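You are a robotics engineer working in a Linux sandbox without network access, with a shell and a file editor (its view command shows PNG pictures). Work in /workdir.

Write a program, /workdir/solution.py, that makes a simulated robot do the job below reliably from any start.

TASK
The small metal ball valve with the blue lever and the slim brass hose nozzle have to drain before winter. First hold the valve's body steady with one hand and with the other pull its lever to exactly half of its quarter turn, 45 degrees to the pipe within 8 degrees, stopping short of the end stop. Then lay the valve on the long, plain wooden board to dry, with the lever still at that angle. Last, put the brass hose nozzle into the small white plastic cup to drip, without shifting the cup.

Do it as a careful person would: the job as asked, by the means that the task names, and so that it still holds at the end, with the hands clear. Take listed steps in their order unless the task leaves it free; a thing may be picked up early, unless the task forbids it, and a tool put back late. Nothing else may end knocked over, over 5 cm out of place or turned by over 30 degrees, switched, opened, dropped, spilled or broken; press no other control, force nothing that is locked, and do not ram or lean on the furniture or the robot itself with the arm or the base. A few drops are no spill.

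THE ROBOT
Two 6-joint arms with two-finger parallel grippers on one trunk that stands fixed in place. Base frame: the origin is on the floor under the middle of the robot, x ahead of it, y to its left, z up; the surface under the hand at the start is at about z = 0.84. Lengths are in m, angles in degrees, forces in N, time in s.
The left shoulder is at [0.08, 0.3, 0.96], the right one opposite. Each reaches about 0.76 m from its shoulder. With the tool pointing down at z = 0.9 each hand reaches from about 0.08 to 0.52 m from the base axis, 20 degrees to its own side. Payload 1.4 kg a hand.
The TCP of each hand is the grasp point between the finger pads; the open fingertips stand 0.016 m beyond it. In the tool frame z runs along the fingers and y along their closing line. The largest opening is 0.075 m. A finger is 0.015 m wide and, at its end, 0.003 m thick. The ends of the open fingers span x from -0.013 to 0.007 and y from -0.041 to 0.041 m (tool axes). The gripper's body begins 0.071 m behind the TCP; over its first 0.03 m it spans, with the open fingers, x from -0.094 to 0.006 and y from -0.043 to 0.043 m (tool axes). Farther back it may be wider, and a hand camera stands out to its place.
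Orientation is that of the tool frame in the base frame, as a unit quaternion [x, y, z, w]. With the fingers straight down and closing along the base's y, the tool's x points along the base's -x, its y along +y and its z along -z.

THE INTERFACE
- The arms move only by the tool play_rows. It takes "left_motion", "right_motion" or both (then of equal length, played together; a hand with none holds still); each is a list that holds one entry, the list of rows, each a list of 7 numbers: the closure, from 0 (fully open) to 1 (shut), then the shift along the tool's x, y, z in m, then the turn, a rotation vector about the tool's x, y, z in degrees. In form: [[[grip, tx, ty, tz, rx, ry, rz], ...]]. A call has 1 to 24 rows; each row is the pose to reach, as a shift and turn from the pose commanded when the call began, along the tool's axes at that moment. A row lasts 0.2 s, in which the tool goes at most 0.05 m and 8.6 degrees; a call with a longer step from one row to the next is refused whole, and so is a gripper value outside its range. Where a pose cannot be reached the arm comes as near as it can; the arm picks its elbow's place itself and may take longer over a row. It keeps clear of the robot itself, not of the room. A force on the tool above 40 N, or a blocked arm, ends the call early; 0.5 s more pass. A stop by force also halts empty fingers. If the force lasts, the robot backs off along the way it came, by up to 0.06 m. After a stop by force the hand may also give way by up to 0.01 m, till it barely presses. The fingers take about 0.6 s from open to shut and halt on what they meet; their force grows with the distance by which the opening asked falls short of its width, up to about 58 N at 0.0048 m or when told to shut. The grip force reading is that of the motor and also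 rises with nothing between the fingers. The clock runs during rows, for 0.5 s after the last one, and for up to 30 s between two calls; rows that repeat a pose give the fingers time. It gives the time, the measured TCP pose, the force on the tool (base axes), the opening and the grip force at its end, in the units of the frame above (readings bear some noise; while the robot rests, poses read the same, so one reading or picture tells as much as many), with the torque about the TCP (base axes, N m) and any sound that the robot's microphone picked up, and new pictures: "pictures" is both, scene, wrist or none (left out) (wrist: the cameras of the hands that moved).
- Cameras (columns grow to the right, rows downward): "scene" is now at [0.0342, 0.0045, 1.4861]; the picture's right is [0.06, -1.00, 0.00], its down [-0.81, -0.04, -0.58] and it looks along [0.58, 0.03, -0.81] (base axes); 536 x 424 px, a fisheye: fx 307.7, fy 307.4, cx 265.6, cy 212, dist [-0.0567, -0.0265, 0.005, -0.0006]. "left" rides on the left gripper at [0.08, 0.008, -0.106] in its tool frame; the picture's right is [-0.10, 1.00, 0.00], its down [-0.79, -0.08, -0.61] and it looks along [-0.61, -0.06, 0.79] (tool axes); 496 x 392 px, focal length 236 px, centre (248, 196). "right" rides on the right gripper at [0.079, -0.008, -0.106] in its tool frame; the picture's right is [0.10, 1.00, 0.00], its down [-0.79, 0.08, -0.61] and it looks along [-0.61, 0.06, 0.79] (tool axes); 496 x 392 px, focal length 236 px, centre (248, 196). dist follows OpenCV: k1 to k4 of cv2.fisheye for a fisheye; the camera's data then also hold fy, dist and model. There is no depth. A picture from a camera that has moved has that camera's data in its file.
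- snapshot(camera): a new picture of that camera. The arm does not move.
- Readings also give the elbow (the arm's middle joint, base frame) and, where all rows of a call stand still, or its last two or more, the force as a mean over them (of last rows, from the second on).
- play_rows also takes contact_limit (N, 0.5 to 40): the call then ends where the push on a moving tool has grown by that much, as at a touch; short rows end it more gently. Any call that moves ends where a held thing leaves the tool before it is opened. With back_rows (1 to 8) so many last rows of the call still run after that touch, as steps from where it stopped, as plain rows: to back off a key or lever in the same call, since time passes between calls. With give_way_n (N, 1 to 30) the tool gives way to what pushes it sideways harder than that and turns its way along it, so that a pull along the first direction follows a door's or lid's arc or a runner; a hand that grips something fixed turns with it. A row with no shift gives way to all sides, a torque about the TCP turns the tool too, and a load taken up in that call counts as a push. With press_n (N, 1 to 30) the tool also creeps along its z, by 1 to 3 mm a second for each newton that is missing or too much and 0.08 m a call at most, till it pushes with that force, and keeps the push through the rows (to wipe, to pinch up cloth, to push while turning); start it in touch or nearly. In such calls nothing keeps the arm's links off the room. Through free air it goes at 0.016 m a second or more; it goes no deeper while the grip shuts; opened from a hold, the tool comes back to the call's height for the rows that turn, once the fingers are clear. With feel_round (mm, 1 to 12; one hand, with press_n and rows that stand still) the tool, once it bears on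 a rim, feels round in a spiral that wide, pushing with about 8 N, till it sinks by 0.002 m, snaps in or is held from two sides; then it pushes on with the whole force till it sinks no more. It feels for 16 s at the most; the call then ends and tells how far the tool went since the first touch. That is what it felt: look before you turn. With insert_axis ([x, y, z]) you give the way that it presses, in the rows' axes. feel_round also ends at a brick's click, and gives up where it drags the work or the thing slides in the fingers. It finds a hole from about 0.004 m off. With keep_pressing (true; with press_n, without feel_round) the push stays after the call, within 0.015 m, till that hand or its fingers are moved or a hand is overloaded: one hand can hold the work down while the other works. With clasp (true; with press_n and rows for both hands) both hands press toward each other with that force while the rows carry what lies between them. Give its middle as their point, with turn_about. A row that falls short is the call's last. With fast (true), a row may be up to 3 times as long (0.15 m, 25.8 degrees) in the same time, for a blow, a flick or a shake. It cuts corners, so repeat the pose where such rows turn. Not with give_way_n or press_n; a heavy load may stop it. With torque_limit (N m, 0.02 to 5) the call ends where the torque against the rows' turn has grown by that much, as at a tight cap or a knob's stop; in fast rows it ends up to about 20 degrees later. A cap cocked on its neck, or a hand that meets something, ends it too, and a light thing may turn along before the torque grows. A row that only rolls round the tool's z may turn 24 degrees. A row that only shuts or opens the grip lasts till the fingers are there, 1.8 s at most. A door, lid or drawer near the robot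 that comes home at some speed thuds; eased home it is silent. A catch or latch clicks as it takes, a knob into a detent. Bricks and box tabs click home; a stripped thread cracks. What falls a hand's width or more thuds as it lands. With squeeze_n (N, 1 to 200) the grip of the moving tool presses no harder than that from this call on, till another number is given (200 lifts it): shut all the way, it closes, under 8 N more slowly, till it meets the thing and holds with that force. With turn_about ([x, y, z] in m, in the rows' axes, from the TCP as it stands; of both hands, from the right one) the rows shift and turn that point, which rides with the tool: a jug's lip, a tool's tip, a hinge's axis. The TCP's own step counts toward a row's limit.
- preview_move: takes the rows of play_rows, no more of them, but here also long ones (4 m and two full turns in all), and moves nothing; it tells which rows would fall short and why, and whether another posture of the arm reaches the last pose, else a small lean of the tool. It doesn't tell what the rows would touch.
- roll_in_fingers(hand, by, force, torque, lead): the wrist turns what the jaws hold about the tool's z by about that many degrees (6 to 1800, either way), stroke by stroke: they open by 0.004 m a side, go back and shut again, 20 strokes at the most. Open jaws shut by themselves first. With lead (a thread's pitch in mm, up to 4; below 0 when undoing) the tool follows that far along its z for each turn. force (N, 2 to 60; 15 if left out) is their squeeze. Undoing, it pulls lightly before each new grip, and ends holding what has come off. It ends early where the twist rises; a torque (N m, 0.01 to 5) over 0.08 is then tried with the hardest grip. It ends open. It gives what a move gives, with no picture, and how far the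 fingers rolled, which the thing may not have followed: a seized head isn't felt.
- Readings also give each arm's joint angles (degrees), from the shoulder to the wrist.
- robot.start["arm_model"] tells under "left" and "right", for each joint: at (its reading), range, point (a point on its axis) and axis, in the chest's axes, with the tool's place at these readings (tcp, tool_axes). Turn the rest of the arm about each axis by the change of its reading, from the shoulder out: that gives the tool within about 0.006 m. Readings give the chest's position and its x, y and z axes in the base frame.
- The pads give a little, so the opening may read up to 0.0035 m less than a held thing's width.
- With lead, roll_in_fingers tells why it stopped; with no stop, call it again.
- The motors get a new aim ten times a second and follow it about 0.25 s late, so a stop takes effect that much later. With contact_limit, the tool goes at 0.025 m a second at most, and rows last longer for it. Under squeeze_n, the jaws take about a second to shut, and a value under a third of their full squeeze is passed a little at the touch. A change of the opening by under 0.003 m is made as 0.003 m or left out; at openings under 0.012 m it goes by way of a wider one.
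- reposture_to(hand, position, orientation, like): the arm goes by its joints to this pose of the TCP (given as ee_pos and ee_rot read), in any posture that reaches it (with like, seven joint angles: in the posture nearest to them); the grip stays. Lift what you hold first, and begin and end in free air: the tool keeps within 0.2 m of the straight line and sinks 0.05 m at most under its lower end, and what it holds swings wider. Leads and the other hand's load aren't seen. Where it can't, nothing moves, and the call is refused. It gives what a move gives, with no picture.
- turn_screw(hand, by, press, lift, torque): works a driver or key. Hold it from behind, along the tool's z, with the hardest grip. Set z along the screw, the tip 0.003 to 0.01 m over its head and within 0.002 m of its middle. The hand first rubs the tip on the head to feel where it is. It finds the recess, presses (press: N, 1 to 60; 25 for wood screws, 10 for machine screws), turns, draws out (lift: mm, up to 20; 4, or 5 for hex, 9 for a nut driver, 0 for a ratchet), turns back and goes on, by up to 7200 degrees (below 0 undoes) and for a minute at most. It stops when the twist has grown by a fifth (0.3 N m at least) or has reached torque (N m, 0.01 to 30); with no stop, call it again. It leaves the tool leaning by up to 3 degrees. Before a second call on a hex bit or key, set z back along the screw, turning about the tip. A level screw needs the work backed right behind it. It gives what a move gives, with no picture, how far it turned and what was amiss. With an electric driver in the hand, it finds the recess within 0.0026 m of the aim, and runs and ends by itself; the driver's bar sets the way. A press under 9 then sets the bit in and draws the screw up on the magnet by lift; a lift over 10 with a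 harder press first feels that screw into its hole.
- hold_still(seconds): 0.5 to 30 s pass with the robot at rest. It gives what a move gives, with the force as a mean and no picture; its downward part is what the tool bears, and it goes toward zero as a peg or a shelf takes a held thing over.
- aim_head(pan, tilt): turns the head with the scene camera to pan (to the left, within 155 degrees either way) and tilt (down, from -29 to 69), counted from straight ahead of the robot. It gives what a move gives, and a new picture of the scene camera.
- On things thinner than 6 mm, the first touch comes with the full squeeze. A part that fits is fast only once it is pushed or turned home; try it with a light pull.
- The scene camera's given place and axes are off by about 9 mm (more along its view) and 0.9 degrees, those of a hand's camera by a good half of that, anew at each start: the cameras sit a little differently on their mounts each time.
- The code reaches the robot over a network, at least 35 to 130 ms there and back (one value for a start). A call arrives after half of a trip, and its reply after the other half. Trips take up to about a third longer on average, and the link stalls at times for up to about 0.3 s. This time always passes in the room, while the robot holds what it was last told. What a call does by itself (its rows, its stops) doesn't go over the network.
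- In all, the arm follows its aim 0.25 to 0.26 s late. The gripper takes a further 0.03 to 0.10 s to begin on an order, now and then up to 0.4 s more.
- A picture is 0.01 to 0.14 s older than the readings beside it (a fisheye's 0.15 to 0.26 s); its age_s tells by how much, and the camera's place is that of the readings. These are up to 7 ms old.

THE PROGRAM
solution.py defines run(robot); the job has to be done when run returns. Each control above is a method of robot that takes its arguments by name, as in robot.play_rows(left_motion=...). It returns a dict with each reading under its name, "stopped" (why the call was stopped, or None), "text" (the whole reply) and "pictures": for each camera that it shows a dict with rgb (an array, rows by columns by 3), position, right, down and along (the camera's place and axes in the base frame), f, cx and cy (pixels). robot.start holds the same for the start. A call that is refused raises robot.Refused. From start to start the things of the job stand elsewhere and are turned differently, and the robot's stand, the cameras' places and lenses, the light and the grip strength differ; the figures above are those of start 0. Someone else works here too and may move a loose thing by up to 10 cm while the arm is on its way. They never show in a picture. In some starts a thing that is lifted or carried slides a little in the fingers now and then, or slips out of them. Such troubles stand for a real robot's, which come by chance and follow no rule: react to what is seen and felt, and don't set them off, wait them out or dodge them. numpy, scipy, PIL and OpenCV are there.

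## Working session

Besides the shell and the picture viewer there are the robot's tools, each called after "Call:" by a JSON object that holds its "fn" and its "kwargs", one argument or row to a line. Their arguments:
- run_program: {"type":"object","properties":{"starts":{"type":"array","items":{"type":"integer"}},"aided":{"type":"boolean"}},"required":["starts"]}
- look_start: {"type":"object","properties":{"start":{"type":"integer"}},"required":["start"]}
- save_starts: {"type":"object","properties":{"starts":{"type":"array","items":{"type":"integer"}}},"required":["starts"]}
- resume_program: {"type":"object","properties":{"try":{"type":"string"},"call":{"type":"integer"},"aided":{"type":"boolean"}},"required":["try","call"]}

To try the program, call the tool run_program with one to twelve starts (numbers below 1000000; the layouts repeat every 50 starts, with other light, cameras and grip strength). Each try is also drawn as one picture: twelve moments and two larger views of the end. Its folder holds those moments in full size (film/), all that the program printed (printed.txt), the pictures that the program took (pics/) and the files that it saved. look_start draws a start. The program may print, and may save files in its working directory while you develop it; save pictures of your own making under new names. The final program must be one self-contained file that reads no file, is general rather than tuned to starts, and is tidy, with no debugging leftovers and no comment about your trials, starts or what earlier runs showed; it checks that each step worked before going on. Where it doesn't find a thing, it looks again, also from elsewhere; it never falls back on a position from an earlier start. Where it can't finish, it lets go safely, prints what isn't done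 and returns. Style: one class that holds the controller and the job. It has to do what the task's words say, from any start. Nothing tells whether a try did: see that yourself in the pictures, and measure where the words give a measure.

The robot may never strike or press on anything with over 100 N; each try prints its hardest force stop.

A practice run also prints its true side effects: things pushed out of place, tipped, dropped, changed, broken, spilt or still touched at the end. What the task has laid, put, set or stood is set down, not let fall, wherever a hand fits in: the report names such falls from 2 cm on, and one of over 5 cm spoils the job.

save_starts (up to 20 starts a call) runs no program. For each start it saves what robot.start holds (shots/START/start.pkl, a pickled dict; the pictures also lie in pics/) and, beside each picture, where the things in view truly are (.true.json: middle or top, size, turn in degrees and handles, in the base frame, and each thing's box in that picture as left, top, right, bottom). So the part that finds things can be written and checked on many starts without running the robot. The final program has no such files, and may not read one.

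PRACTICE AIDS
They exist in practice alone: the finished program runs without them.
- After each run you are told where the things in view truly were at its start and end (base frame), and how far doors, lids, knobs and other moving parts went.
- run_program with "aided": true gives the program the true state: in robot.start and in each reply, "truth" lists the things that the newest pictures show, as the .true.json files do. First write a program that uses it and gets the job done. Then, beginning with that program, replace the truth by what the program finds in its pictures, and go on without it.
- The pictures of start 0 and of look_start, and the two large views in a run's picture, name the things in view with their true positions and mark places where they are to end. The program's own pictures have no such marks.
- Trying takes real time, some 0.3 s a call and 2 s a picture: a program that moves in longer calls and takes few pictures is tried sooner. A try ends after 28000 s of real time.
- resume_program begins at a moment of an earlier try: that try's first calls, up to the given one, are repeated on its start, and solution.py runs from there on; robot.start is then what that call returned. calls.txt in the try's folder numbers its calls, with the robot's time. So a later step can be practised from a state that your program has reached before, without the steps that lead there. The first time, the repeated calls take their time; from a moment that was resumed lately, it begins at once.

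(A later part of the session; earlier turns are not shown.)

Call:
{"fn": "run_program", "kwargs": {
  "starts": [600,601,602,603,604,605,606,607,608,609,610,611]
}}

```text
start 600: the program ran to its end; ended at 223 s after 151 calls; force stops 0; side effects: none; picture: runs/052_start600/film.png
truly, at the start (base frame, m): ball valve middle [0.577, -0.099, 0.862], turned -89.0 degrees; ball valve lever middle [0.577, -0.114, 0.888], turned to 0.0 degrees (shut 90.0, open 0.0); oak shelf board middle [0.432, -0.077, 0.85], turned -127.0 degrees; hose nozzle middle [0.578, 0.022, 0.882], turned -46.0 degrees; mixing cup middle [0.571, 0.13, 0.873], turned -45.0 degrees; chore list middle [0.535, -0.28, 0.84], its own corners [[0.584, -0.206, 0.84], [0.474, -0.215, 0.84], [0.486, -0.355, 0.84], [0.596, -0.345, 0.84]], 100% lying open; trailer hubcap middle [0.44, -0.55, 0.853], turned -90.0 degrees; wheel cloth middle [0.677, -0.447, 0.843], its own corners [[0.746, -0.522, 0.844], [0.749, -0.383, 0.843], [0.611, -0.375, 0.845], [0.608, -0.514, 0.843]], 100% lying open; tin of paste wax middle [0.73, -0.26, 0.853], turned 90.0 degrees; sanding block middle [0.74, -0.1, 0.855], turned 90.0 degrees; waxing brush middle [0.72, 0.06, 0.882], turned 90.0 degrees
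truly, at the end (base frame, m): ball valve middle [0.444, -0.074, 0.882], turned 54.0 degrees; ball valve lever middle [0.459, -0.072, 0.908], turned to 44.7 degrees (shut 90.0, open 0.0); oak shelf board middle [0.432, -0.077, 0.85], turned -127.0 degrees; hose nozzle middle [0.57, 0.132, 0.887], turned -47.0 degrees; mixing cup middle [0.572, 0.13, 0.873], turned -45.0 degrees; trailer hubcap middle [0.44, -0.55, 0.853], turned -90.0 degrees; chore list middle [0.535, -0.28, 0.84], its own corners [[0.584, -0.206, 0.84], [0.474, -0.215, 0.84], [0.486, -0.355, 0.84], [0.596, -0.345, 0.84]], 100% lying open; wheel cloth middle [0.677, -0.447, 0.843], its own corners [[0.746, -0.522, 0.844], [0.749, -0.383, 0.843], [0.611, -0.375, 0.845], [0.608, -0.514, 0.843]], 100% lying open; tin of paste wax middle [0.73, -0.26, 0.853], turned 90.0 degrees
truly, parts that move: ball valve lever turns from 90 (shut) to 0 (open) degrees: 0 at the start, 0 to 44.7 on the way, 44.7 at the end; spray bottle trigger turns from 0 (shut) to 20 (open) degrees: -0 at the start, -0 to -0 on the way, -0 at the end
Done.

start 601: the program ran to its end; ended at 233 s after 153 calls; force stops 0; side effects: none; picture: runs/052_start601/film.png
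truly, at the start (base frame, m): ball valve middle [0.617, -0.078, 0.862], turned 20.0 degrees; ball valve lever middle [0.631, -0.073, 0.888], turned to 0.0 degrees (shut 90.0, open 0.0); oak shelf board middle [0.456, 0.076, 0.85], turned 62.0 degrees; hose nozzle middle [0.709, 0.034, 0.882], turned -7.0 degrees; mixing cup middle [0.61, 0.083, 0.873], turned -31.0 degrees; chore list middle [0.585, -0.28, 0.84], its own corners [[0.634, -0.206, 0.84], [0.524, -0.215, 0.84], [0.536, -0.355, 0.84], [0.646, -0.345, 0.84]], 100% lying open; trailer hubcap middle [0.49, -0.55, 0.853], turned -90.0 degrees; wheel cloth middle [0.727, -0.447, 0.843], its own corners [[0.796, -0.522, 0.844], [0.799, -0.383, 0.843], [0.661, -0.375, 0.845], [0.658, -0.514, 0.843]], 100% lying open; tin of paste wax middle [0.78, -0.26, 0.853], turned 90.0 degrees; sanding block middle [0.79, -0.1, 0.855], turned 90.0 degrees; waxing brush middle [0.77, 0.053, 0.882], turned 90.0 degrees
truly, at the end (base frame, m): ball valve middle [0.464, 0.088, 0.882], turned 63.0 degrees; ball valve lever middle [0.478, 0.092, 0.908], turned to 45.5 degrees (shut 90.0, open 0.0); oak shelf board middle [0.456, 0.076, 0.85], turned 62.0 degrees; hose nozzle middle [0.61, 0.085, 0.887], turned -77.0 degrees; mixing cup middle [0.608, 0.085, 0.873], turned -30.0 degrees; trailer hubcap middle [0.49, -0.55, 0.853], turned -90.0 degrees; chore list middle [0.585, -0.28, 0.84], its own corners [[0.634, -0.206, 0.84], [0.524, -0.215, 0.84], [0.536, -0.355, 0.84], [0.646, -0.345, 0.84]], 100% lying open; wheel cloth middle [0.727, -0.447, 0.843], its own corners [[0.796, -0.522, 0.844], [0.799, -0.383, 0.843], [0.661, -0.375, 0.845], [0.658, -0.514, 0.843]], 100% lying open
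truly, parts that move: ball valve lever turns from 90 (shut) to 0 (open) degrees: 0 at the start, 0 to 45.5 on the way, 45.5 at the end
Done.

start 602: the program ran to its end; ended at 271 s after 189 calls; force stops 0; side effects: none; picture: runs/052_start602/film.png
truly, at the start (base frame, m): ball valve middle [0.536, -0.154, 0.862], turned -141.0 degrees; ball valve lever middle [0.524, -0.163, 0.888], turned to 0.0 degrees (shut 90.0, open 0.0); oak shelf board middle [0.47, 0.064, 0.85], turned -77.0 degrees; hose nozzle middle [0.595, 0.069, 0.882], turned 101.0 degrees; mixing cup middle [0.696, 0.148, 0.873], turned -165.0 degrees; chore list middle [0.585, -0.28, 0.84], its own corners [[0.634, -0.206, 0.84], [0.524, -0.215, 0.84], [0.536, -0.355, 0.84], [0.646, -0.345, 0.84]], 100% lying open; trailer hubcap middle [0.49, -0.55, 0.853], turned -90.0 degrees; tin of paste wax middle [0.78, -0.26, 0.853], turned 90.0 degrees; sanding block middle [0.79, -0.1, 0.855], turned 90.0 degrees
truly, at the end (base frame, m): ball valve middle [0.47, 0.072, 0.882], turned 70.0 degrees; ball valve lever middle [0.484, 0.077, 0.908], turned to 48.1 degrees (shut 90.0, open 0.0); oak shelf board middle [0.47, 0.064, 0.85], turned -77.0 degrees; hose nozzle middle [0.696, 0.151, 0.887], turned 165.0 degrees; mixing cup middle [0.696, 0.148, 0.873], turned -165.0 degrees; trailer hubcap middle [0.49, -0.55, 0.853], turned -90.0 degrees; chore list middle [0.585, -0.28, 0.84], its own corners [[0.634, -0.206, 0.84], [0.524, -0.215, 0.84], [0.536, -0.355, 0.84], [0.646, -0.345, 0.84]], 100% lying open; wheel cloth middle [0.727, -0.447, 0.843], its own corners [[0.796, -0.522, 0.844], [0.799, -0.383, 0.843], [0.661, -0.375, 0.845], [0.658, -0.514,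 0.843]], 100% lying open
truly, parts that move: ball valve lever turns from 90 (shut) to 0 (open) degrees: 0 at the start, 0 to 48.1 on the way, 48.1 at the end; spray bottle trigger turns from 0 (shut) to 20 (open) degrees: -0 at the start, -0 to -0 on the way, -0 at the end
Done.

start 603: the program ran to its end; ended at 187 s after 125 calls; force stops 0; side effects: none; picture: runs/052_start603/film.png
truly, at the start (base frame, m): ball valve middle [0.552, -0.052, 0.862], turned 2.0 degrees; ball valve lever middle [0.567, -0.051, 0.888], turned to 0.0 degrees (shut 90.0, open 0.0); oak shelf board middle [0.4, 0.153, 0.85], turned 74.0 degrees; hose nozzle middle [0.51, 0.132, 0.882], turned -180.0 degrees; mixing cup middle [0.569, 0.242, 0.873], turned 83.0 degrees; chore list middle [0.535, -0.23, 0.84], its own corners [[0.584, -0.156, 0.84], [0.474, -0.165, 0.84], [0.486, -0.305, 0.84], [0.596, -0.295, 0.84]], 100% lying open; trailer hubcap middle [0.44, -0.5, 0.853], turned -90.0 degrees; wheel cloth middle [0.677, -0.397, 0.843], its own corners [[0.746, -0.472, 0.844], [0.749, -0.333, 0.843], [0.611, -0.325, 0.845], [0.608, -0.464, 0.843]], 100% lying open; waxing brush middle [0.681, 0.157, 0.882], turned 90.0 degrees; tin of paste wax middle [0.73, -0.21, 0.853], turned 90.0 degrees; sanding block middle [0.74, -0.05, 0.855], turned 90.0 degrees; spray bottle middle [0.75, -0.55, 0.975], turned -70.0 degrees; spray bottle trigger middle [0.737, -0.516, 1.065], turned to -0.0 degrees (shut 0.0, open 20.0)
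truly, at the end (base frame, m): ball valve middle [0.416, 0.166, 0.882], turned 79.0 degrees; ball valve lever middle [0.429, 0.175, 0.908], turned to 44.1 degrees (shut 90.0, open 0.0); oak shelf board middle [0.4, 0.153, 0.85], turned 74.0 degrees; hose nozzle middle [0.571, 0.245, 0.887], turned 117.0 degrees; mixing cup middle [0.569, 0.242, 0.873], turned 83.0 degrees; trailer hubcap middle [0.44, -0.5, 0.853], turned -90.0 degrees; chore list middle [0.535, -0.23, 0.84], its own corners [[0.584, -0.156, 0.84], [0.474, -0.165, 0.84], [0.486, -0.305, 0.84], [0.596, -0.295, 0.84]], 100% lying open; wheel cloth middle [0.677, -0.397, 0.843], its own corners [[0.746, -0.472, 0.844], [0.749, -0.333, 0.843], [0.611, -0.325, 0.845], [0.608, -0.464, 0.843]], 100% lying open; spray bottle trigger middle [0.737, -0.516, 1.065], turned to -0.0 degrees (shut 0.0, open 20.0); waxing brush middle [0.681, 0.157, 0.882], turned 90.0 degrees
truly, parts that move: ball valve lever turns from 90 (shut) to 0 (open) degrees: 0 at the start, 0 to 44.2 on the way, 44.1 at the end; spray bottle trigger turns from 0 (shut) to 20 (open) degrees: -0 at the start, -0 to -0 on the way, -0 at the end
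Done.

start 604: the program ran to its end; ended at 172 s after 119 calls; force stops 0; side effects: none; picture: runs/052_start604/film.png
truly, at the start (base frame, m): ball valve middle [0.545, -0.069, 0.862], turned 50.0 degrees; ball valve lever middle [0.555, -0.057, 0.888], turned to 0.0 degrees (shut 90.0, open 0.0); oak shelf board middle [0.428, 0.065, 0.85], turned -172.0 degrees; hose nozzle middle [0.738, -0.109, 0.882], turned -158.0 degrees; mixing cup middle [0.62, 0.061, 0.873], turned -25.0 degrees; chore list middle [0.485, -0.38, 0.84], its own corners [[0.534, -0.306, 0.84], [0.424, -0.315, 0.84], [0.436, -0.455, 0.84], [0.546, -0.445, 0.84]], 100% lying open; tin of paste wax middle [0.68, -0.36, 0.853], turned 90.0 degrees; sanding block middle [0.69, -0.2, 0.855], turned 90.0 degrees; wheel cloth middle [0.627, -0.547, 0.843], its own corners [[0.696, -0.622, 0.844], [0.699, -0.483, 0.843], [0.561, -0.475, 0.845], [0.558, -0.614, 0.843]], 100% lying open
truly, at the end (base frame, m): ball valve middle [0.431, 0.067, 0.882], turned 8.0 degrees; ball valve lever middle [0.443, 0.058, 0.908], turned to 44.4 degrees (shut 90.0, open 0.0); oak shelf board middle [0.428, 0.065, 0.85], turned -172.0 degrees; hose nozzle middle [0.619, 0.06, 0.887], turned -139.0 degrees; mixing cup middle [0.62, 0.061, 0.873], turned -25.0 degrees; chore list middle [0.485, -0.38, 0.84], its own corners [[0.534, -0.306, 0.84], [0.424, -0.315, 0.84], [0.436, -0.455, 0.84], [0.546, -0.445, 0.84]], 100% lying open; trailer hubcap middle [0.39, -0.65, 0.853], turned -90.0 degrees; tin of paste wax middle [0.68, -0.36, 0.853], turned 90.0 degrees; wheel cloth middle [0.627, -0.547, 0.843], its own corners [[0.696, -0.622, 0.844], [0.699, -0.483, 0.843], [0.561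, -0.475, 0.845], [0.558, -0.614, 0.843]], 100% lying open; sanding block middle [0.69, -0.2, 0.855], turned 90.0 degrees
truly, parts that move: ball valve lever turns from 90 (shut) to 0 (open) degrees: 0 at the start, 0 to 44.4 on the way, 44.4 at the end; second garage door section turns from -4 (shut) to 100 (open) degrees: 0 at the start, 0 to 0 on the way, 0 at the end
Done.

start 605: the program ran to its end; ended at 874 s after 434 calls; force stops 0; side effects: none; picture: runs/052_start605/film.png
truly, at the start (base frame, m): ball valve middle [0.455, -0.019, 0.862], turned -112.0 degrees; ball valve lever middle [0.449, -0.033, 0.888], turned to 0.0 degrees (shut 90.0, open 0.0); oak shelf board middle [0.41, 0.208, 0.85], turned -86.0 degrees; hose nozzle middle [0.627, 0.151, 0.882], turned -105.0 degrees; mixing cup middle [0.533, 0.23, 0.873], turned -30.0 degrees; chore list middle [0.535, -0.23, 0.84], its own corners [[0.584, -0.156, 0.84], [0.474, -0.165, 0.84], [0.486, -0.305, 0.84], [0.596, -0.295, 0.84]], 100% lying open; trailer hubcap middle [0.44, -0.5, 0.853], turned -90.0 degrees; wheel cloth middle [0.677, -0.397, 0.843], its own corners [[0.746, -0.472, 0.844], [0.749, -0.333, 0.843], [0.611, -0.325, 0.845], [0.608, -0.464, 0.843]], 100% lying open; waxing brush middle [0.72, 0.199, 0.882], turned 90.0 degrees; tin of paste wax middle [0.73, -0.21, 0.853], turned 90.0 degrees; sanding block middle [0.74, -0.05, 0.855], turned 90.0 degrees; spray bottle middle [0.75, -0.55, 0.975], turned -70.0 degrees; spray bottle trigger middle [0.737, -0.516, 1.065], turned to -0.0 degrees (shut 0.0, open 20.0)
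truly, at the end (base frame, m): ball valve middle [0.418, 0.171, 0.882], turned 52.0 degrees; ball valve lever middle [0.432, 0.173, 0.908], turned to 44.5 degrees (shut 90.0, open 0.0); oak shelf board middle [0.41, 0.208, 0.85], turned -86.0 degrees; hose nozzle middle [0.54, 0.244, 0.887], turned -139.0 degrees; mixing cup middle [0.537, 0.236, 0.873], turned -33.0 degrees; trailer hubcap middle [0.44, -0.5, 0.853], turned -90.0 degrees; chore list middle [0.535, -0.23, 0.84], its own corners [[0.584, -0.156, 0.84], [0.474, -0.165, 0.84], [0.486, -0.305, 0.84], [0.596, -0.295, 0.84]], 100% lying open; wheel cloth middle [0.677, -0.397, 0.843], its own corners [[0.746, -0.472, 0.844], [0.749, -0.333, 0.843], [0.611, -0.325, 0.845], [0.608, -0.464, 0.843]], 100% lying open; spray bottle trigger middle [0.737, -0.516, 1.065], turned to -0.0 degrees (shut 0.0, open 20.0)
truly, parts that move: ball valve lever turns from 90 (shut) to 0 (open) degrees: 0 at the start, 0 to 44.5 on the way, 44.5 at the end; spray bottle trigger turns from 0 (shut) to 20 (open) degrees: -0 at the start, -0 to -0 on the way, -0 at the end
Done.

start 606: the program ran to its end; ended at 337 s after 191 calls; force stops 0; side effects: none; picture: runs/052_start606/film.png
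truly, at the start (base frame, m): ball valve middle [0.455, -0.15, 0.862], turned -105.0 degrees; ball valve lever middle [0.451, -0.164, 0.888], turned to 0.0 degrees (shut 90.0, open 0.0); oak shelf board middle [0.43, 0.002, 0.85], turned 166.0 degrees; hose nozzle middle [0.609, -0.082, 0.882], turned -101.0 degrees; mixing cup middle [0.638, 0.05, 0.873], turned 9.0 degrees; chore list middle [0.535, -0.28, 0.84], its own corners [[0.584, -0.206, 0.84], [0.474, -0.215, 0.84], [0.486, -0.355, 0.84], [0.596, -0.345, 0.84]], 100% lying open; trailer hubcap middle [0.44, -0.55, 0.853], turned -90.0 degrees; wheel cloth middle [0.677, -0.447, 0.843], its own corners [[0.746, -0.522, 0.844], [0.749, -0.383, 0.843], [0.611, -0.375, 0.845], [0.608, -0.514, 0.843]], 100% lying open; tin of paste wax middle [0.73, -0.26, 0.853], turned 90.0 degrees; sanding block middle [0.74, -0.1, 0.855], turned 90.0 degrees; waxing brush middle [0.72, 0.073, 0.882], turned 90.0 degrees
truly, at the end (base frame, m): ball valve middle [0.401, 0.017, 0.882], turned -19.0 degrees; ball valve lever middle [0.408, 0.003, 0.908], turned to 44.2 degrees (shut 90.0, open 0.0); oak shelf board middle [0.43, 0.002, 0.85], turned 166.0 degrees; hose nozzle middle [0.639, 0.051, 0.886], turned -80.0 degrees; mixing cup middle [0.638, 0.05, 0.873], turned 9.0 degrees; trailer hubcap middle [0.44, -0.55, 0.853], turned -90.0 degrees; chore list middle [0.535, -0.28, 0.84], its own corners [[0.584, -0.206, 0.84], [0.474, -0.215, 0.84], [0.486, -0.355, 0.84], [0.596, -0.345, 0.84]], 100% lying open; wheel cloth middle [0.677, -0.447, 0.843], its own corners [[0.746, -0.522, 0.844], [0.749, -0.383, 0.843], [0.611, -0.375, 0.845], [0.608, -0.514, 0.843]], 100% lying open
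truly, parts that move: ball valve lever turns from 90 (shut) to 0 (open) degrees: 0 at the start, 0 to 44.2 on the way, 44.2 at the end; spray bottle trigger turns from 0 (shut) to 20 (open) degrees: -0 at the start, -0 to -0 on the way, -0 at the end
Done.

start 607: the program ran to its end; ended at 257 s after 167 calls; force stops 0; side effects: none; picture: runs/052_start607/film.png
truly, at the start (base frame, m): ball valve middle [0.59, -0.078, 0.862], turned -145.0 degrees; ball valve lever middle [0.578, -0.087, 0.888], turned to 0.0 degrees (shut 90.0, open 0.0); oak shelf board middle [0.442, 0.145, 0.85], turned 94.0 degrees; hose nozzle middle [0.577, 0.022, 0.882], turned 159.0 degrees; mixing cup middle [0.572, 0.205, 0.873], turned -4.0 degrees; chore list middle [0.585, -0.28, 0.84], its own corners [[0.634, -0.206, 0.84], [0.524, -0.215, 0.84], [0.536, -0.355, 0.84], [0.646, -0.345, 0.84]], 100% lying open; trailer hubcap middle [0.49, -0.55, 0.853], turned -90.0 degrees; wheel cloth middle [0.727, -0.447, 0.843], its own corners [[0.796, -0.522, 0.844], [0.799, -0.383, 0.843], [0.661, -0.375, 0.845], [0.658, -0.514, 0.843]], 100% lying open; tin of paste wax middle [0.78, -0.26, 0.853], turned 90.0 degrees; waxing brush middle [0.741, 0.107, 0.882], turned 90.0 degrees; sanding block middle [0.79, -0.1, 0.855], turned 90.0 degrees
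truly, at the end (base frame, m): ball valve middle [0.456, 0.08, 0.882], turned 58.0 degrees; ball valve lever middle [0.471, 0.083, 0.908], turned to 45.9 degrees (shut 90.0, open 0.0); oak shelf board middle [0.442, 0.145, 0.85], turned 94.0 degrees; hose nozzle middle [0.575, 0.209, 0.887], turned 78.0 degrees; mixing cup middle [0.573, 0.205, 0.873], turned -4.0 degrees; trailer hubcap middle [0.49, -0.55, 0.853], turned -90.0 degrees; chore list middle [0.585, -0.28, 0.84], its own corners [[0.634, -0.206, 0.84], [0.524, -0.215, 0.84], [0.536, -0.355, 0.84], [0.646, -0.345, 0.84]], 100% lying open; wheel cloth middle [0.727, -0.447, 0.843], its own corners [[0.796, -0.522, 0.844], [0.799, -0.383, 0.843], [0.661, -0.375, 0.845], [0.658, -0.514, 0.843]], 100% lying open
truly, parts that move: ball valve lever turns from 90 (shut) to 0 (open) degrees: 0 at the start, 0 to 45.9 on the way, 45.9 at the end; spray bottle trigger turns from 0 (shut) to 20 (open) degrees: -0 at the start, -0 to -0 on the way, -0 at the end
Done.

start 608: the program ran to its end; ended at 277 s after 176 calls; force stops 0; side effects: none; picture: runs/052_start608/film.png
truly, at the start (base frame, m): ball valve middle [0.655, -0.067, 0.862], turned -112.0 degrees; ball valve lever middle [0.65, -0.081, 0.888], turned to 0.0 degrees (shut 90.0, open 0.0); oak shelf board middle [0.475, 0.099, 0.85], turned 98.0 degrees; hose nozzle middle [0.63, 0.136, 0.882], turned -107.0 degrees; mixing cup middle [0.623, 0.046, 0.873], turned 150.0 degrees; chore list middle [0.585, -0.28, 0.84], its own corners [[0.634, -0.206, 0.84], [0.524, -0.215, 0.84], [0.536, -0.355, 0.84], [0.646, -0.345, 0.84]], 100% lying open; trailer hubcap middle [0.49, -0.55, 0.853], turned -90.0 degrees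; wheel cloth middle [0.727, -0.447, 0.843], its own corners [[0.796, -0.522, 0.844], [0.799, -0.383, 0.843], [0.661, -0.375, 0.845], [0.658, -0.514, 0.843]], 100% lying open; tin of paste wax middle [0.78, -0.26, 0.853], turned 90.0 degrees; sanding block middle [0.79, -0.1, 0.855], turned 90.0 degrees
truly, at the end (base frame, m): ball valve middle [0.477, 0.112, 0.882], turned 82.0 degrees; ball valve lever middle [0.489, 0.121, 0.908], turned to 44.6 degrees (shut 90.0, open 0.0); oak shelf board middle [0.475, 0.099, 0.85], turned 97.0 degrees; hose nozzle middle [0.626, 0.05, 0.887], turned -101.0 degrees; mixing cup middle [0.623, 0.046, 0.873], turned 150.0 degrees; trailer hubcap middle [0.49, -0.55, 0.853], turned -90.0 degrees; chore list middle [0.585, -0.28, 0.84], its own corners [[0.634, -0.206, 0.84], [0.524, -0.215, 0.84], [0.536, -0.355, 0.84], [0.646, -0.345, 0.84]], 100% lying open; wheel cloth middle [0.727, -0.447, 0.843], its own corners [[0.796, -0.522, 0.844], [0.799, -0.383, 0.843], [0.661, -0.375, 0.845], [0.658, -0.514, 0.843]], 100% lying open
truly, parts that move: ball valve lever turns from 90 (shut) to 0 (open) degrees: 0 at the start, 0 to 44.6 on the way, 44.6 at the end
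Done.

start 609: the program ran to its end; ended at 171 s after 122 calls; force stops 0; side effects: none; picture: runs/052_start609/film.png
truly, at the start (base frame, m): ball valve middle [0.495, -0.063, 0.862], turned 94.0 degrees; ball valve lever middle [0.494, -0.048, 0.888], turned to 0.0 degrees (shut 90.0, open 0.0); oak shelf board middle [0.454, 0.144, 0.85], turned 105.0 degrees; hose nozzle middle [0.591, 0.06, 0.882], turned -106.0 degrees; mixing cup middle [0.637, 0.173, 0.873], turned 108.0 degrees; chore list middle [0.585, -0.28, 0.84], its own corners [[0.634, -0.206, 0.84], [0.524, -0.215, 0.84], [0.536, -0.355, 0.84], [0.646, -0.345, 0.84]], 100% lying open; trailer hubcap middle [0.49, -0.55, 0.853], turned -90.0 degrees; wheel cloth middle [0.727, -0.447, 0.843], its own corners [[0.796, -0.522, 0.844], [0.799, -0.383, 0.843], [0.661, -0.375, 0.845], [0.658, -0.514, 0.843]], 100% lying open; tin of paste wax middle [0.78, -0.26, 0.853], turned 90.0 degrees; waxing brush middle [0.77, 0.161, 0.882], turned 90.0 degrees; sanding block middle [0.79, -0.1, 0.855], turned 90.0 degrees
truly, at the end (base frame, m): ball valve middle [0.462, 0.151, 0.882], turned 73.0 degrees; ball valve lever middle [0.476, 0.158, 0.908], turned to 44.6 degrees (shut 90.0, open 0.0); oak shelf board middle [0.454, 0.144, 0.85], turned 105.0 degrees; hose nozzle middle [0.639, 0.18, 0.887], turned -138.0 degrees; mixing cup middle [0.637, 0.173, 0.873], turned 108.0 degrees; trailer hubcap middle [0.49, -0.55, 0.853], turned -90.0 degrees; chore list middle [0.585, -0.28, 0.84], its own corners [[0.634, -0.206, 0.84], [0.524, -0.215, 0.84], [0.536, -0.355, 0.84], [0.646, -0.345, 0.84]], 100% lying open; wheel cloth middle [0.727, -0.447, 0.843], its own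 corners [[0.796, -0.522, 0.844], [0.799, -0.383, 0.843], [0.661, -0.375, 0.845], [0.658, -0.514, 0.843]], 100% lying open
truly, parts that move: ball valve lever turns from 90 (shut) to 0 (open) degrees: 0 at the start, 0 to 44.6 on the way, 44.6 at the end
Done.

start 610: the program ran to its end; ended at 202 s after 138 calls; force stops 0; side effects: none; picture: runs/052_start610/film.png
truly, at the start (base frame, m): ball valve middle [0.528, -0.04, 0.862], turned 81.0 degrees; ball valve lever middle [0.53, -0.025, 0.888], turned to 0.0 degrees (shut 90.0, open 0.0); oak shelf board middle [0.453, 0.141, 0.85], turned -71.0 degrees; hose nozzle middle [0.702, 0.117, 0.882], turned -81.0 degrees; mixing cup middle [0.621, 0.075, 0.873], turned -77.0 degrees; chore list middle [0.585, -0.23, 0.84], its own corners [[0.634, -0.156, 0.84], [0.524, -0.165, 0.84], [0.536, -0.305, 0.84], [0.646, -0.295, 0.84]], 100% lying open; trailer hubcap middle [0.49, -0.5, 0.853], turned -90.0 degrees; wheel cloth middle [0.727, -0.397, 0.843], its own corners [[0.796, -0.472, 0.844], [0.799, -0.333, 0.843], [0.661, -0.325, 0.845], [0.658, -0.464, 0.843]], 100% lying open; tin of paste wax middle [0.78, -0.21, 0.853], turned 90.0 degrees; waxing brush middle [0.77, 0.116, 0.882], turned 90.0 degrees
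truly, at the end (base frame, m): ball valve middle [0.456, 0.151, 0.882], turned 75.0 degrees; ball valve lever middle [0.469, 0.159, 0.908], turned to 42.4 degrees (shut 90.0, open 0.0); oak shelf board middle [0.453, 0.141, 0.85], turned -71.0 degrees; hose nozzle middle [0.633, 0.082, 0.887], turned -98.0 degrees; mixing cup middle [0.623, 0.077, 0.873], turned -78.0 degrees; trailer hubcap middle [0.49, -0.5, 0.853], turned -90.0 degrees; chore list middle [0.585, -0.23, 0.84], its own corners [[0.634, -0.156, 0.84], [0.524, -0.165, 0.84], [0.536, -0.305, 0.84], [0.646, -0.295, 0.84]], 100% lying open; wheel cloth middle [0.727, -0.397, 0.843], its own corners [[0.796, -0.472, 0.844], [0.799, -0.333, 0.843], [0.661, -0.325, 0.845], [0.658, -0.464, 0.843]], 100% lying open
truly, parts that move: ball valve lever turns from 90 (shut) to 0 (open) degrees: 0 at the start, 0 to 42.4 on the way, 42.4 at the end
Done.

start 611: the program ran to its end; ended at 233 s after 148 calls; force stops 0; side effects: none; picture: runs/052_start611/film.png
truly, at the start (base frame, m): ball valve middle [0.532, -0.087, 0.862], turned 101.0 degrees; ball valve lever middle [0.529, -0.072, 0.888], turned to 0.0 degrees (shut 90.0, open 0.0); oak shelf board middle [0.37, 0.074, 0.85], turned -86.0 degrees; hose nozzle middle [0.633, 0.078, 0.882], turned 52.0 degrees; mixing cup middle [0.527, 0.153, 0.873], turned 117.0 degrees; chore list middle [0.535, -0.33, 0.84], its own corners [[0.584, -0.256, 0.84], [0.474, -0.265, 0.84], [0.486, -0.405, 0.84], [0.596, -0.395, 0.84]], 100% lying open; trailer hubcap middle [0.44, -0.6, 0.853], turned -90.0 degrees; tin of paste wax middle [0.73, -0.31, 0.853], turned 90.0 degrees; wheel cloth middle [0.677, -0.497, 0.843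], its own corners [[0.746, -0.572, 0.844], [0.749, -0.433, 0.843], [0.611, -0.425, 0.845], [0.608, -0.564, 0.843]], 100% lying open; sanding block middle [0.74, -0.15, 0.855], turned 90.0 degrees; waxing brush middle [0.72, 0.111, 0.882], turned 90.0 degrees
truly, at the end (base frame, m): ball valve middle [0.371, 0.094, 0.882], turned 92.0 degrees; ball valve lever middle [0.381, 0.105, 0.908], turned to 43.8 degrees (shut 90.0, open 0.0); oak shelf board middle [0.37, 0.074, 0.85], turned -86.0 degrees; hose nozzle middle [0.532, 0.159, 0.886], turned -41.0 degrees; mixing cup middle [0.527, 0.153, 0.873], turned 117.0 degrees; chore list middle [0.535, -0.33, 0.84], its own corners [[0.584, -0.256, 0.84], [0.474, -0.265, 0.84], [0.486, -0.405, 0.84], [0.596, -0.395, 0.84]], 100% lying open; trailer hubcap middle [0.44, -0.6, 0.853], turned -90.0 degrees; wheel cloth middle [0.677, -0.497, 0.843], its own corners [[0.746, -0.572, 0.844], [0.749, -0.433, 0.843], [0.611, -0.425, 0.845], [0.608, -0.564, 0.843]], 100% lying open; tin of paste wax middle [0.73, -0.31, 0.853], turned 90.0 degrees
truly, parts that move: ball valve lever turns from 90 (shut) to 0 (open) degrees: 0 at the start, 0 to 43.8 on the way, 43.8 at the end
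Done.
```

```bash
cd /workdir && cmp solution.py dev/clean_v10.py && echo same; for d in runs/052_*; do echo "$d recoveries=$(grep -c hold $d/calls.txt) at: $(grep hold $d/calls.txt | cut -d' ' -f1 | tr '\n' ' ') $(cat $d/printed.txt)"; done; ls runs/052_start605/pics | tr '\n' ' '; cat dev/mont.py
```

```text
same
runs/052_start600 recoveries=0 at:  Done.
runs/052_start601 recoveries=2 at: 85 105  Done.
runs/052_start602 recoveries=0 at:  Done.
runs/052_start603 recoveries=1 at: 17  Done.
runs/052_start604 recoveries=0 at:  Done.
runs/052_start605 recoveries=5 at: 127 167 209 249 378  Done.
runs/052_start606 recoveries=1 at: 21  Done.
runs/052_start607 recoveries=0 at:  Done.
runs/052_start608 recoveries=1 at: 101  Done.
runs/052_start609 recoveries=0 at:  Done.
runs/052_start610 recoveries=0 at:  Done.
runs/052_start611 recoveries=2 at: 33 43  Done.
000_left.json 000_left.png 000_right.json 000_right.png 000_scene.json 000_scene.png 002_left.json 002_left.png 004_left.json 004_left.png 007_left.json 007_left.png 010_right.json 010_right.png 013_right.json 013_right.png 015_scene.json 015_scene.png 016_scene.json 016_scene.png 019_right.json 019_right.png 021_right.json 021_right.png 023_right.json 023_right.png 025_right.json 025_right.png 031_right.json 031_right.png 034_right.json 034_right.png 052_scene.json 052_scene.png 053_scene.json 053_scene.png 056_right.json 056_right.png 058_right.json 058_right.png 060_right.json 060_right.png 062_right.json 062_right.png 067_right.json 067_right.png 076_left.json 076_left.png 078_left.json 078_left.png 084_left.json 084_left.png 087_left.json 087_left.png 097_left.json 097_left.png 100_left.json 100_left.png 106_right.json 106_right.png 123_scene.json 123_scene.png 124_scene.json 124_scene.png 125_scene.json 125_scene.png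 126_scene.json 126_scene.png 127_scene.json 127_scene.png 128_scene.json 128_scene.png 130_left.json 130_left.png 132_left.json 132_left.png 138_left.json 138_left.png 141_left.json 141_left.png 155_scene.json 155_scene.png 156_scene.json 156_scene.png 157_scene.json 157_scene.png 158_scene.json 158_scene.png 159_scene.json 159_scene.png 160_scene.json 160_scene.png 161_scene.json 161_scene.png 162_scene.json 162_scene.png 165_left.json 165_left.png 171_left.json 171_left.png 177_left.json 177_left.png 183_right.json 183_right.png 188_left.json 188_left.png 192_left.json 192_left.png 195_left.json 195_left.png 201_scene.json 201_scene.png 202_scene.json 202_scene.png 203_scene.json 203_scene.png 204_scene.json 204_scene.png 205_scene.json 205_scene.png 206_scene.json 206_scene.png 207_scene.json 207_scene.png 208_scene.json 208_scene.png 211_left.json 211_left.png 217_left.json 217_left.png 222_left.json 222_left.png 228_right.json 228_right.png 234_right.json 234_right.png 238_left.json 238_left.png 242_left.json 242_left.png 247_scene.json 247_scene.png 248_scene.json 248_scene.png 249_scene.json 249_scene.png 250_scene.json 250_scene.png 251_scene.json 251_scene.png 252_scene.json 252_scene.png 253_scene.json 253_scene.png 254_scene.json 254_scene.png 257_left.json 257_left.png 263_left.json 263_left.png 268_left.json 268_left.png 274_right.json 274_right.png 278_right.json 278_right.png 282_left.json 282_left.png 285_left.json 285_left.png 290_scene.json 290_scene.png 291_scene.json 291_scene.png 292_scene.json 292_scene.png 293_scene.json 293_scene.png 294_scene.json 294_scene.png 295_scene.json 295_scene.png 296_scene.json 296_scene.png 297_scene.json 297_scene.png 300_left.json 300_left.png 305_left.json 305_left.png 310_left.json 310_left.png 313_left.json 313_left.png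 316_left.json 316_left.png 318_left.json 318_left.png 322_left.json 322_left.png 327_left.json 327_left.png 336_left.json 336_left.png 340_left.json 340_left.png 354_scene.json 354_scene.png 355_scene.json 355_scene.png 358_right.json 358_right.png 362_right.json 362_right.png 365_left.json 365_left.png 367_left.json 367_left.png 371_left.json 371_left.png 373_left.json 373_left.png 380_left.json 380_left.png 382_left.json 382_left.png 398_scene.json 398_scene.png 399_scene.json 399_scene.png 402_right.json 402_right.png 407_left.json 407_left.png 409_left.json 409_left.png 412_left.json 412_left.png 415_left.json 415_left.png 426_scene.json 426_scene.png 427_scene.json 427_scene.png 428_scene.json 428_scene.png 429_scene.json 429_scene.png 430_scene.json 430_scene.png 431_scene.json 431_scene.png 432_scene.json 432_scene.png 433_scene.json 433_scene.png 436_right.json 436_right.png 441_left.json 441_left.png 443_left.json 443_left.png 445_left.json 445_left.png 447_left.json 447_left.png 452_left.json 452_left.png 456_left.json 456_left.png 457_left.json 457_left.png 460_left.json 460_left.png 463_scene.json 463_scene.png 477_scene.json 477_scene.png 478_scene.json 478_scene.png # python3 dev/mont.py run cols scale name... (scene pictures are cropped)
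import sys, cv2, numpy as np
run, cols, sc = sys.argv[1], int(sys.argv[2]), float(sys.argv[3]); t=[]
import glob
for n in sys.argv[4:]:
    f=glob.glob(f'/workdir/runs/{run}/pics/{int(n):03d}_*.png')[0]; im=cv2.imread(f)
    if 'scene' in f: im=im[200:380,150:378]
    im=cv2.resize(im,(int(496*sc),int(392*sc)),interpolation=cv2.INTER_CUBIC); cv2.putText(im,f.split('/')[-1][:-4],(3,15),0,.5,(0,0,255),1,16); t.append(im)
while len(t)%cols: t.append(t[0]*0)
cv2.imwrite('/workdir/pics/m.png',np.vstack([np.hstack(t[i:i+cols]) for i in range(0,len(t),cols)]))
```

View /workdir/runs/052_start605/film.png

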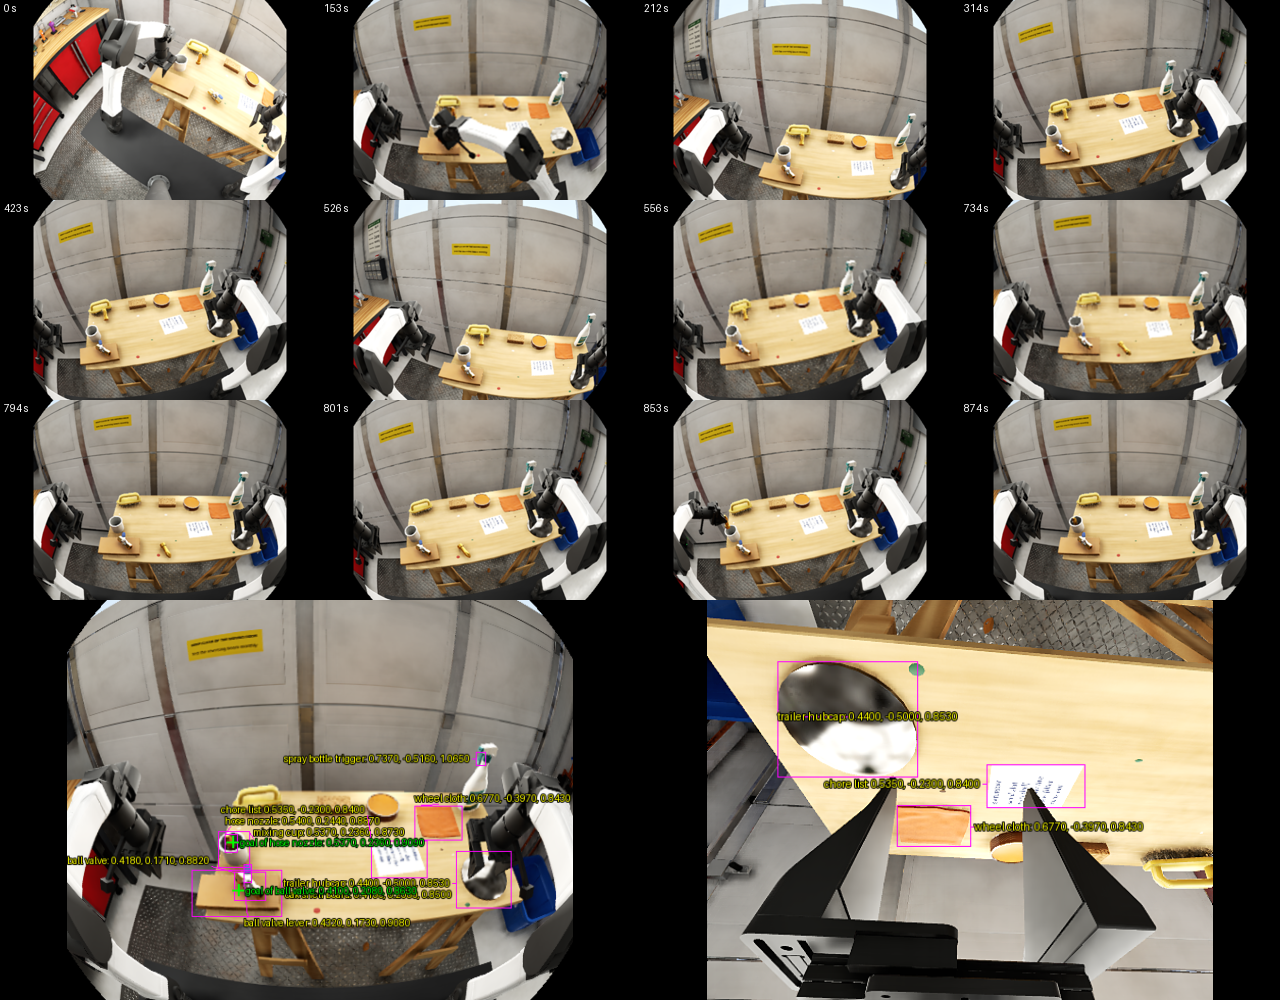

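```bash
cd /workdir && for r in 601 603 606 608 611; do echo "== $r: $(ls runs/052_start$r/pics/*.png | xargs -n1 basename | sed 's/.png//; s/_scene/s/; s/_left/l/; s/_right/r/' | tr '\n' ' ')"; grep -B4 hold runs/052_start$r/calls.txt | tr '\n' ';'; echo; done; for n in 127 167 209 249 378; do sed -n "$((n-6)),${n}p" runs/052_start605/calls.txt | tr '\n' ';'; echo; done; python3 dev/mont.py 052_start605 4 0.62 128 141 156 177 183 192 195 238 242 285 316 327 373 382 460 478
```

```text
== 601: 000l 000r 000s 002l 004l 008r 010r 013s 014s 017r 019r 021r 023r 029r 037l 039l 044l 047l 055l 058l 065r 081s 082s 083s 084s 085s 086s 088l 091l 093l 107s 108s 109s 110s 112l 115l 118l 120l 130s 131s 132s 133s 135l 138l 141l 143l 152l 154l 155l 157l 161s 177s 178s 
81 129.6 s play_rows;82 130.3 s play_rows;83 131.2 s play_rows;84 132.5 s play_rows;85 133.5 s hold_still;--;101 156.9 s snapshot;102 162.3 s play_rows;103 163.7 s play_rows;104 166.6 s play_rows;105 167.6 s hold_still;
== 603: 000l 000r 000s 002l 004l 008r 010r 013s 014s 017r 019r 026s 027s 030r 032r 034r 038r 044r 052l 055l 060l 062l 072l 074l 081r 099s 100s 101s 102s 103s 104s 106l 108l 112l 116l 121l 125l 126l 129l 131s 147s 148s 
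13 22.9 s play_rows;14 22.9 s snapshot;15 25.6 s play_rows;16 25.7 s snapshot;17 26.8 s hold_still;
== 606: 000l 000r 000s 002l 004l 008r 010r 013s 014s 017r 021r 026r 032s 033s 034s 035s 036s 037s 041r 047r 051r 055r 059r 064r 068r 075r 079r 095s 096s 099r 101r 104r 107r 112r 119l 121l 127l 129l 136l 141l 149l 151l 157r 174s 175s 176s 177s 178s 179s 181l 183l 185l 188l 195l 197l 198l 200l 204s 219s 220s 
17 33.5 s snapshot;18 39.1 s play_rows;19 44.5 s play_rows;20 44.5 s snapshot;21 46.7 s hold_still;
== 608: 000l 000r 000s 002l 004l 008r 010r 013r 015s 016s 019r 021r 023r 027r 033r 037r 054s 055s 059r 061r 066r 069r 074r 081l 083l 091l 095l 105l 108l 114r 125s 126s 133l 137l 144r 158s 159s 160s 161s 162s 163s 165l 167l 169l 172l 178l 180l 181l 183l 186s 201s 202s 
97 151.1 s play_rows;98 152.5 s play_rows;99 153.9 s play_rows;100 154.7 s play_rows;101 155.8 s hold_still;
== 611: 000l 000r 000s 002l 004l 008r 010r 013r 015s 016s 019r 021r 023r 028r 036r 044s 045s 048r 050r 056s 057s 060r 062r 064r 066r 074r 079l 082l 087l 092l 101l 104l 109r 125s 126s 127s 128s 129s 130s 132l 134l 136l 139l 147l 150l 151l 153l 155s 170s 171s 
29 40.3 s play_rows;30 42.3 s play_rows;31 42.4 s snapshot;32 44.0 s play_rows;33 45.0 s hold_still;--;39 64.5 s play_rows;40 64.6 s snapshot;41 66.1 s play_rows;42 66.1 s snapshot;43 67.3 s hold_still;
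121 185.3 s play_rows;122 186.3 s play_rows;123 187.0 s play_rows;124 192.2 s play_rows;125 193.6 s play_rows;126 196.1 s play_rows;127 197.2 s hold_still;
161 282.4 s play_rows;162 287.3 s play_rows;163 287.4 s snapshot;164 293.2 s play_rows;165 297.1 s play_rows;166 297.1 s snapshot;167 298.6 s hold_still;
203 391.4 s play_rows;204 396.4 s play_rows;205 396.4 s snapshot;206 402.2 s play_rows;207 406.1 s play_rows;208 406.1 s snapshot;209 407.7 s hold_still;
243 495.3 s play_rows;244 500.2 s play_rows;245 500.3 s snapshot;246 506.1 s play_rows;247 510.0 s play_rows;248 510.0 s snapshot;249 511.5 s hold_still;
372 768.6 s play_rows;373 768.7 s snapshot;374 769.5 s play_rows;375 774.5 s play_rows;376 775.8 s play_rows;377 777.9 s play_rows;378 779.0 s hold_still;
```

View /workdir/pics/m.png

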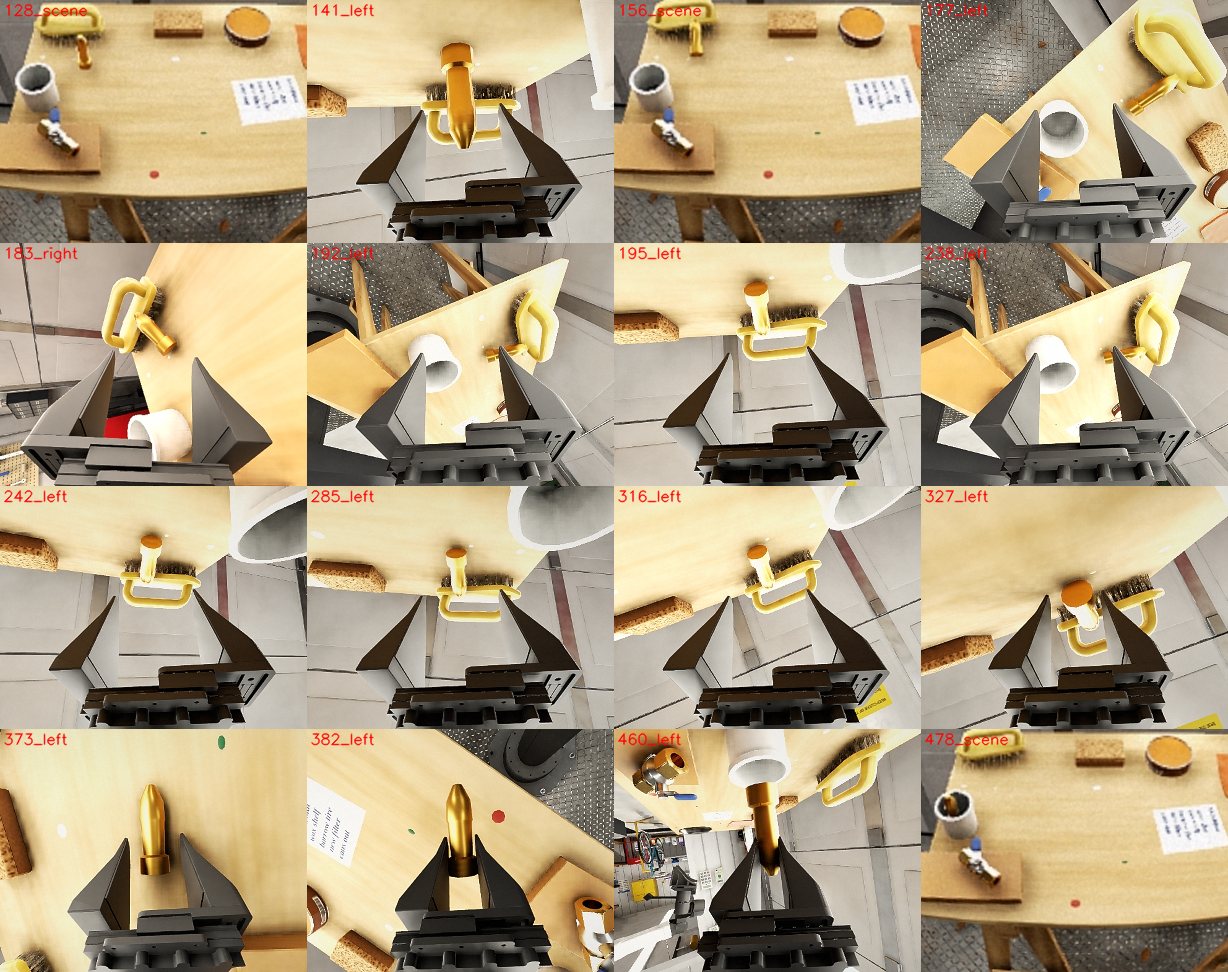

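```bash
cd /workdir && cat > /tmp/m.py <<'E'
import cv2,glob,numpy as np
t=[]
for run,ns in (('601',(86,93,108,118)),('608',(114,126,133,159)),('611',(16,36,45,57)),('603',(14,27)),('606',(14,33))):
    for n in ns:
        f=glob.glob(f'/workdir/runs/052_start{run}/pics/{n:03d}_*.png')[0]; im=cv2.imread(f)
        if 'scene' in f: im=im[200:380,150:378]
        im=cv2.resize(im,(308,243),interpolation=cv2.INTER_CUBIC); cv2.putText(im,run+' '+f.split('/')[-1][:-4],(3,15),0,.5,(0,0,255),1,16); t.append(im)
cv2.imwrite('/workdir/pics/m.png',np.vstack([np.hstack(t[i:i+4]) for i in range(0,16,4)]))
E
python3 /tmp/m.py
```

```text
(no output)
```

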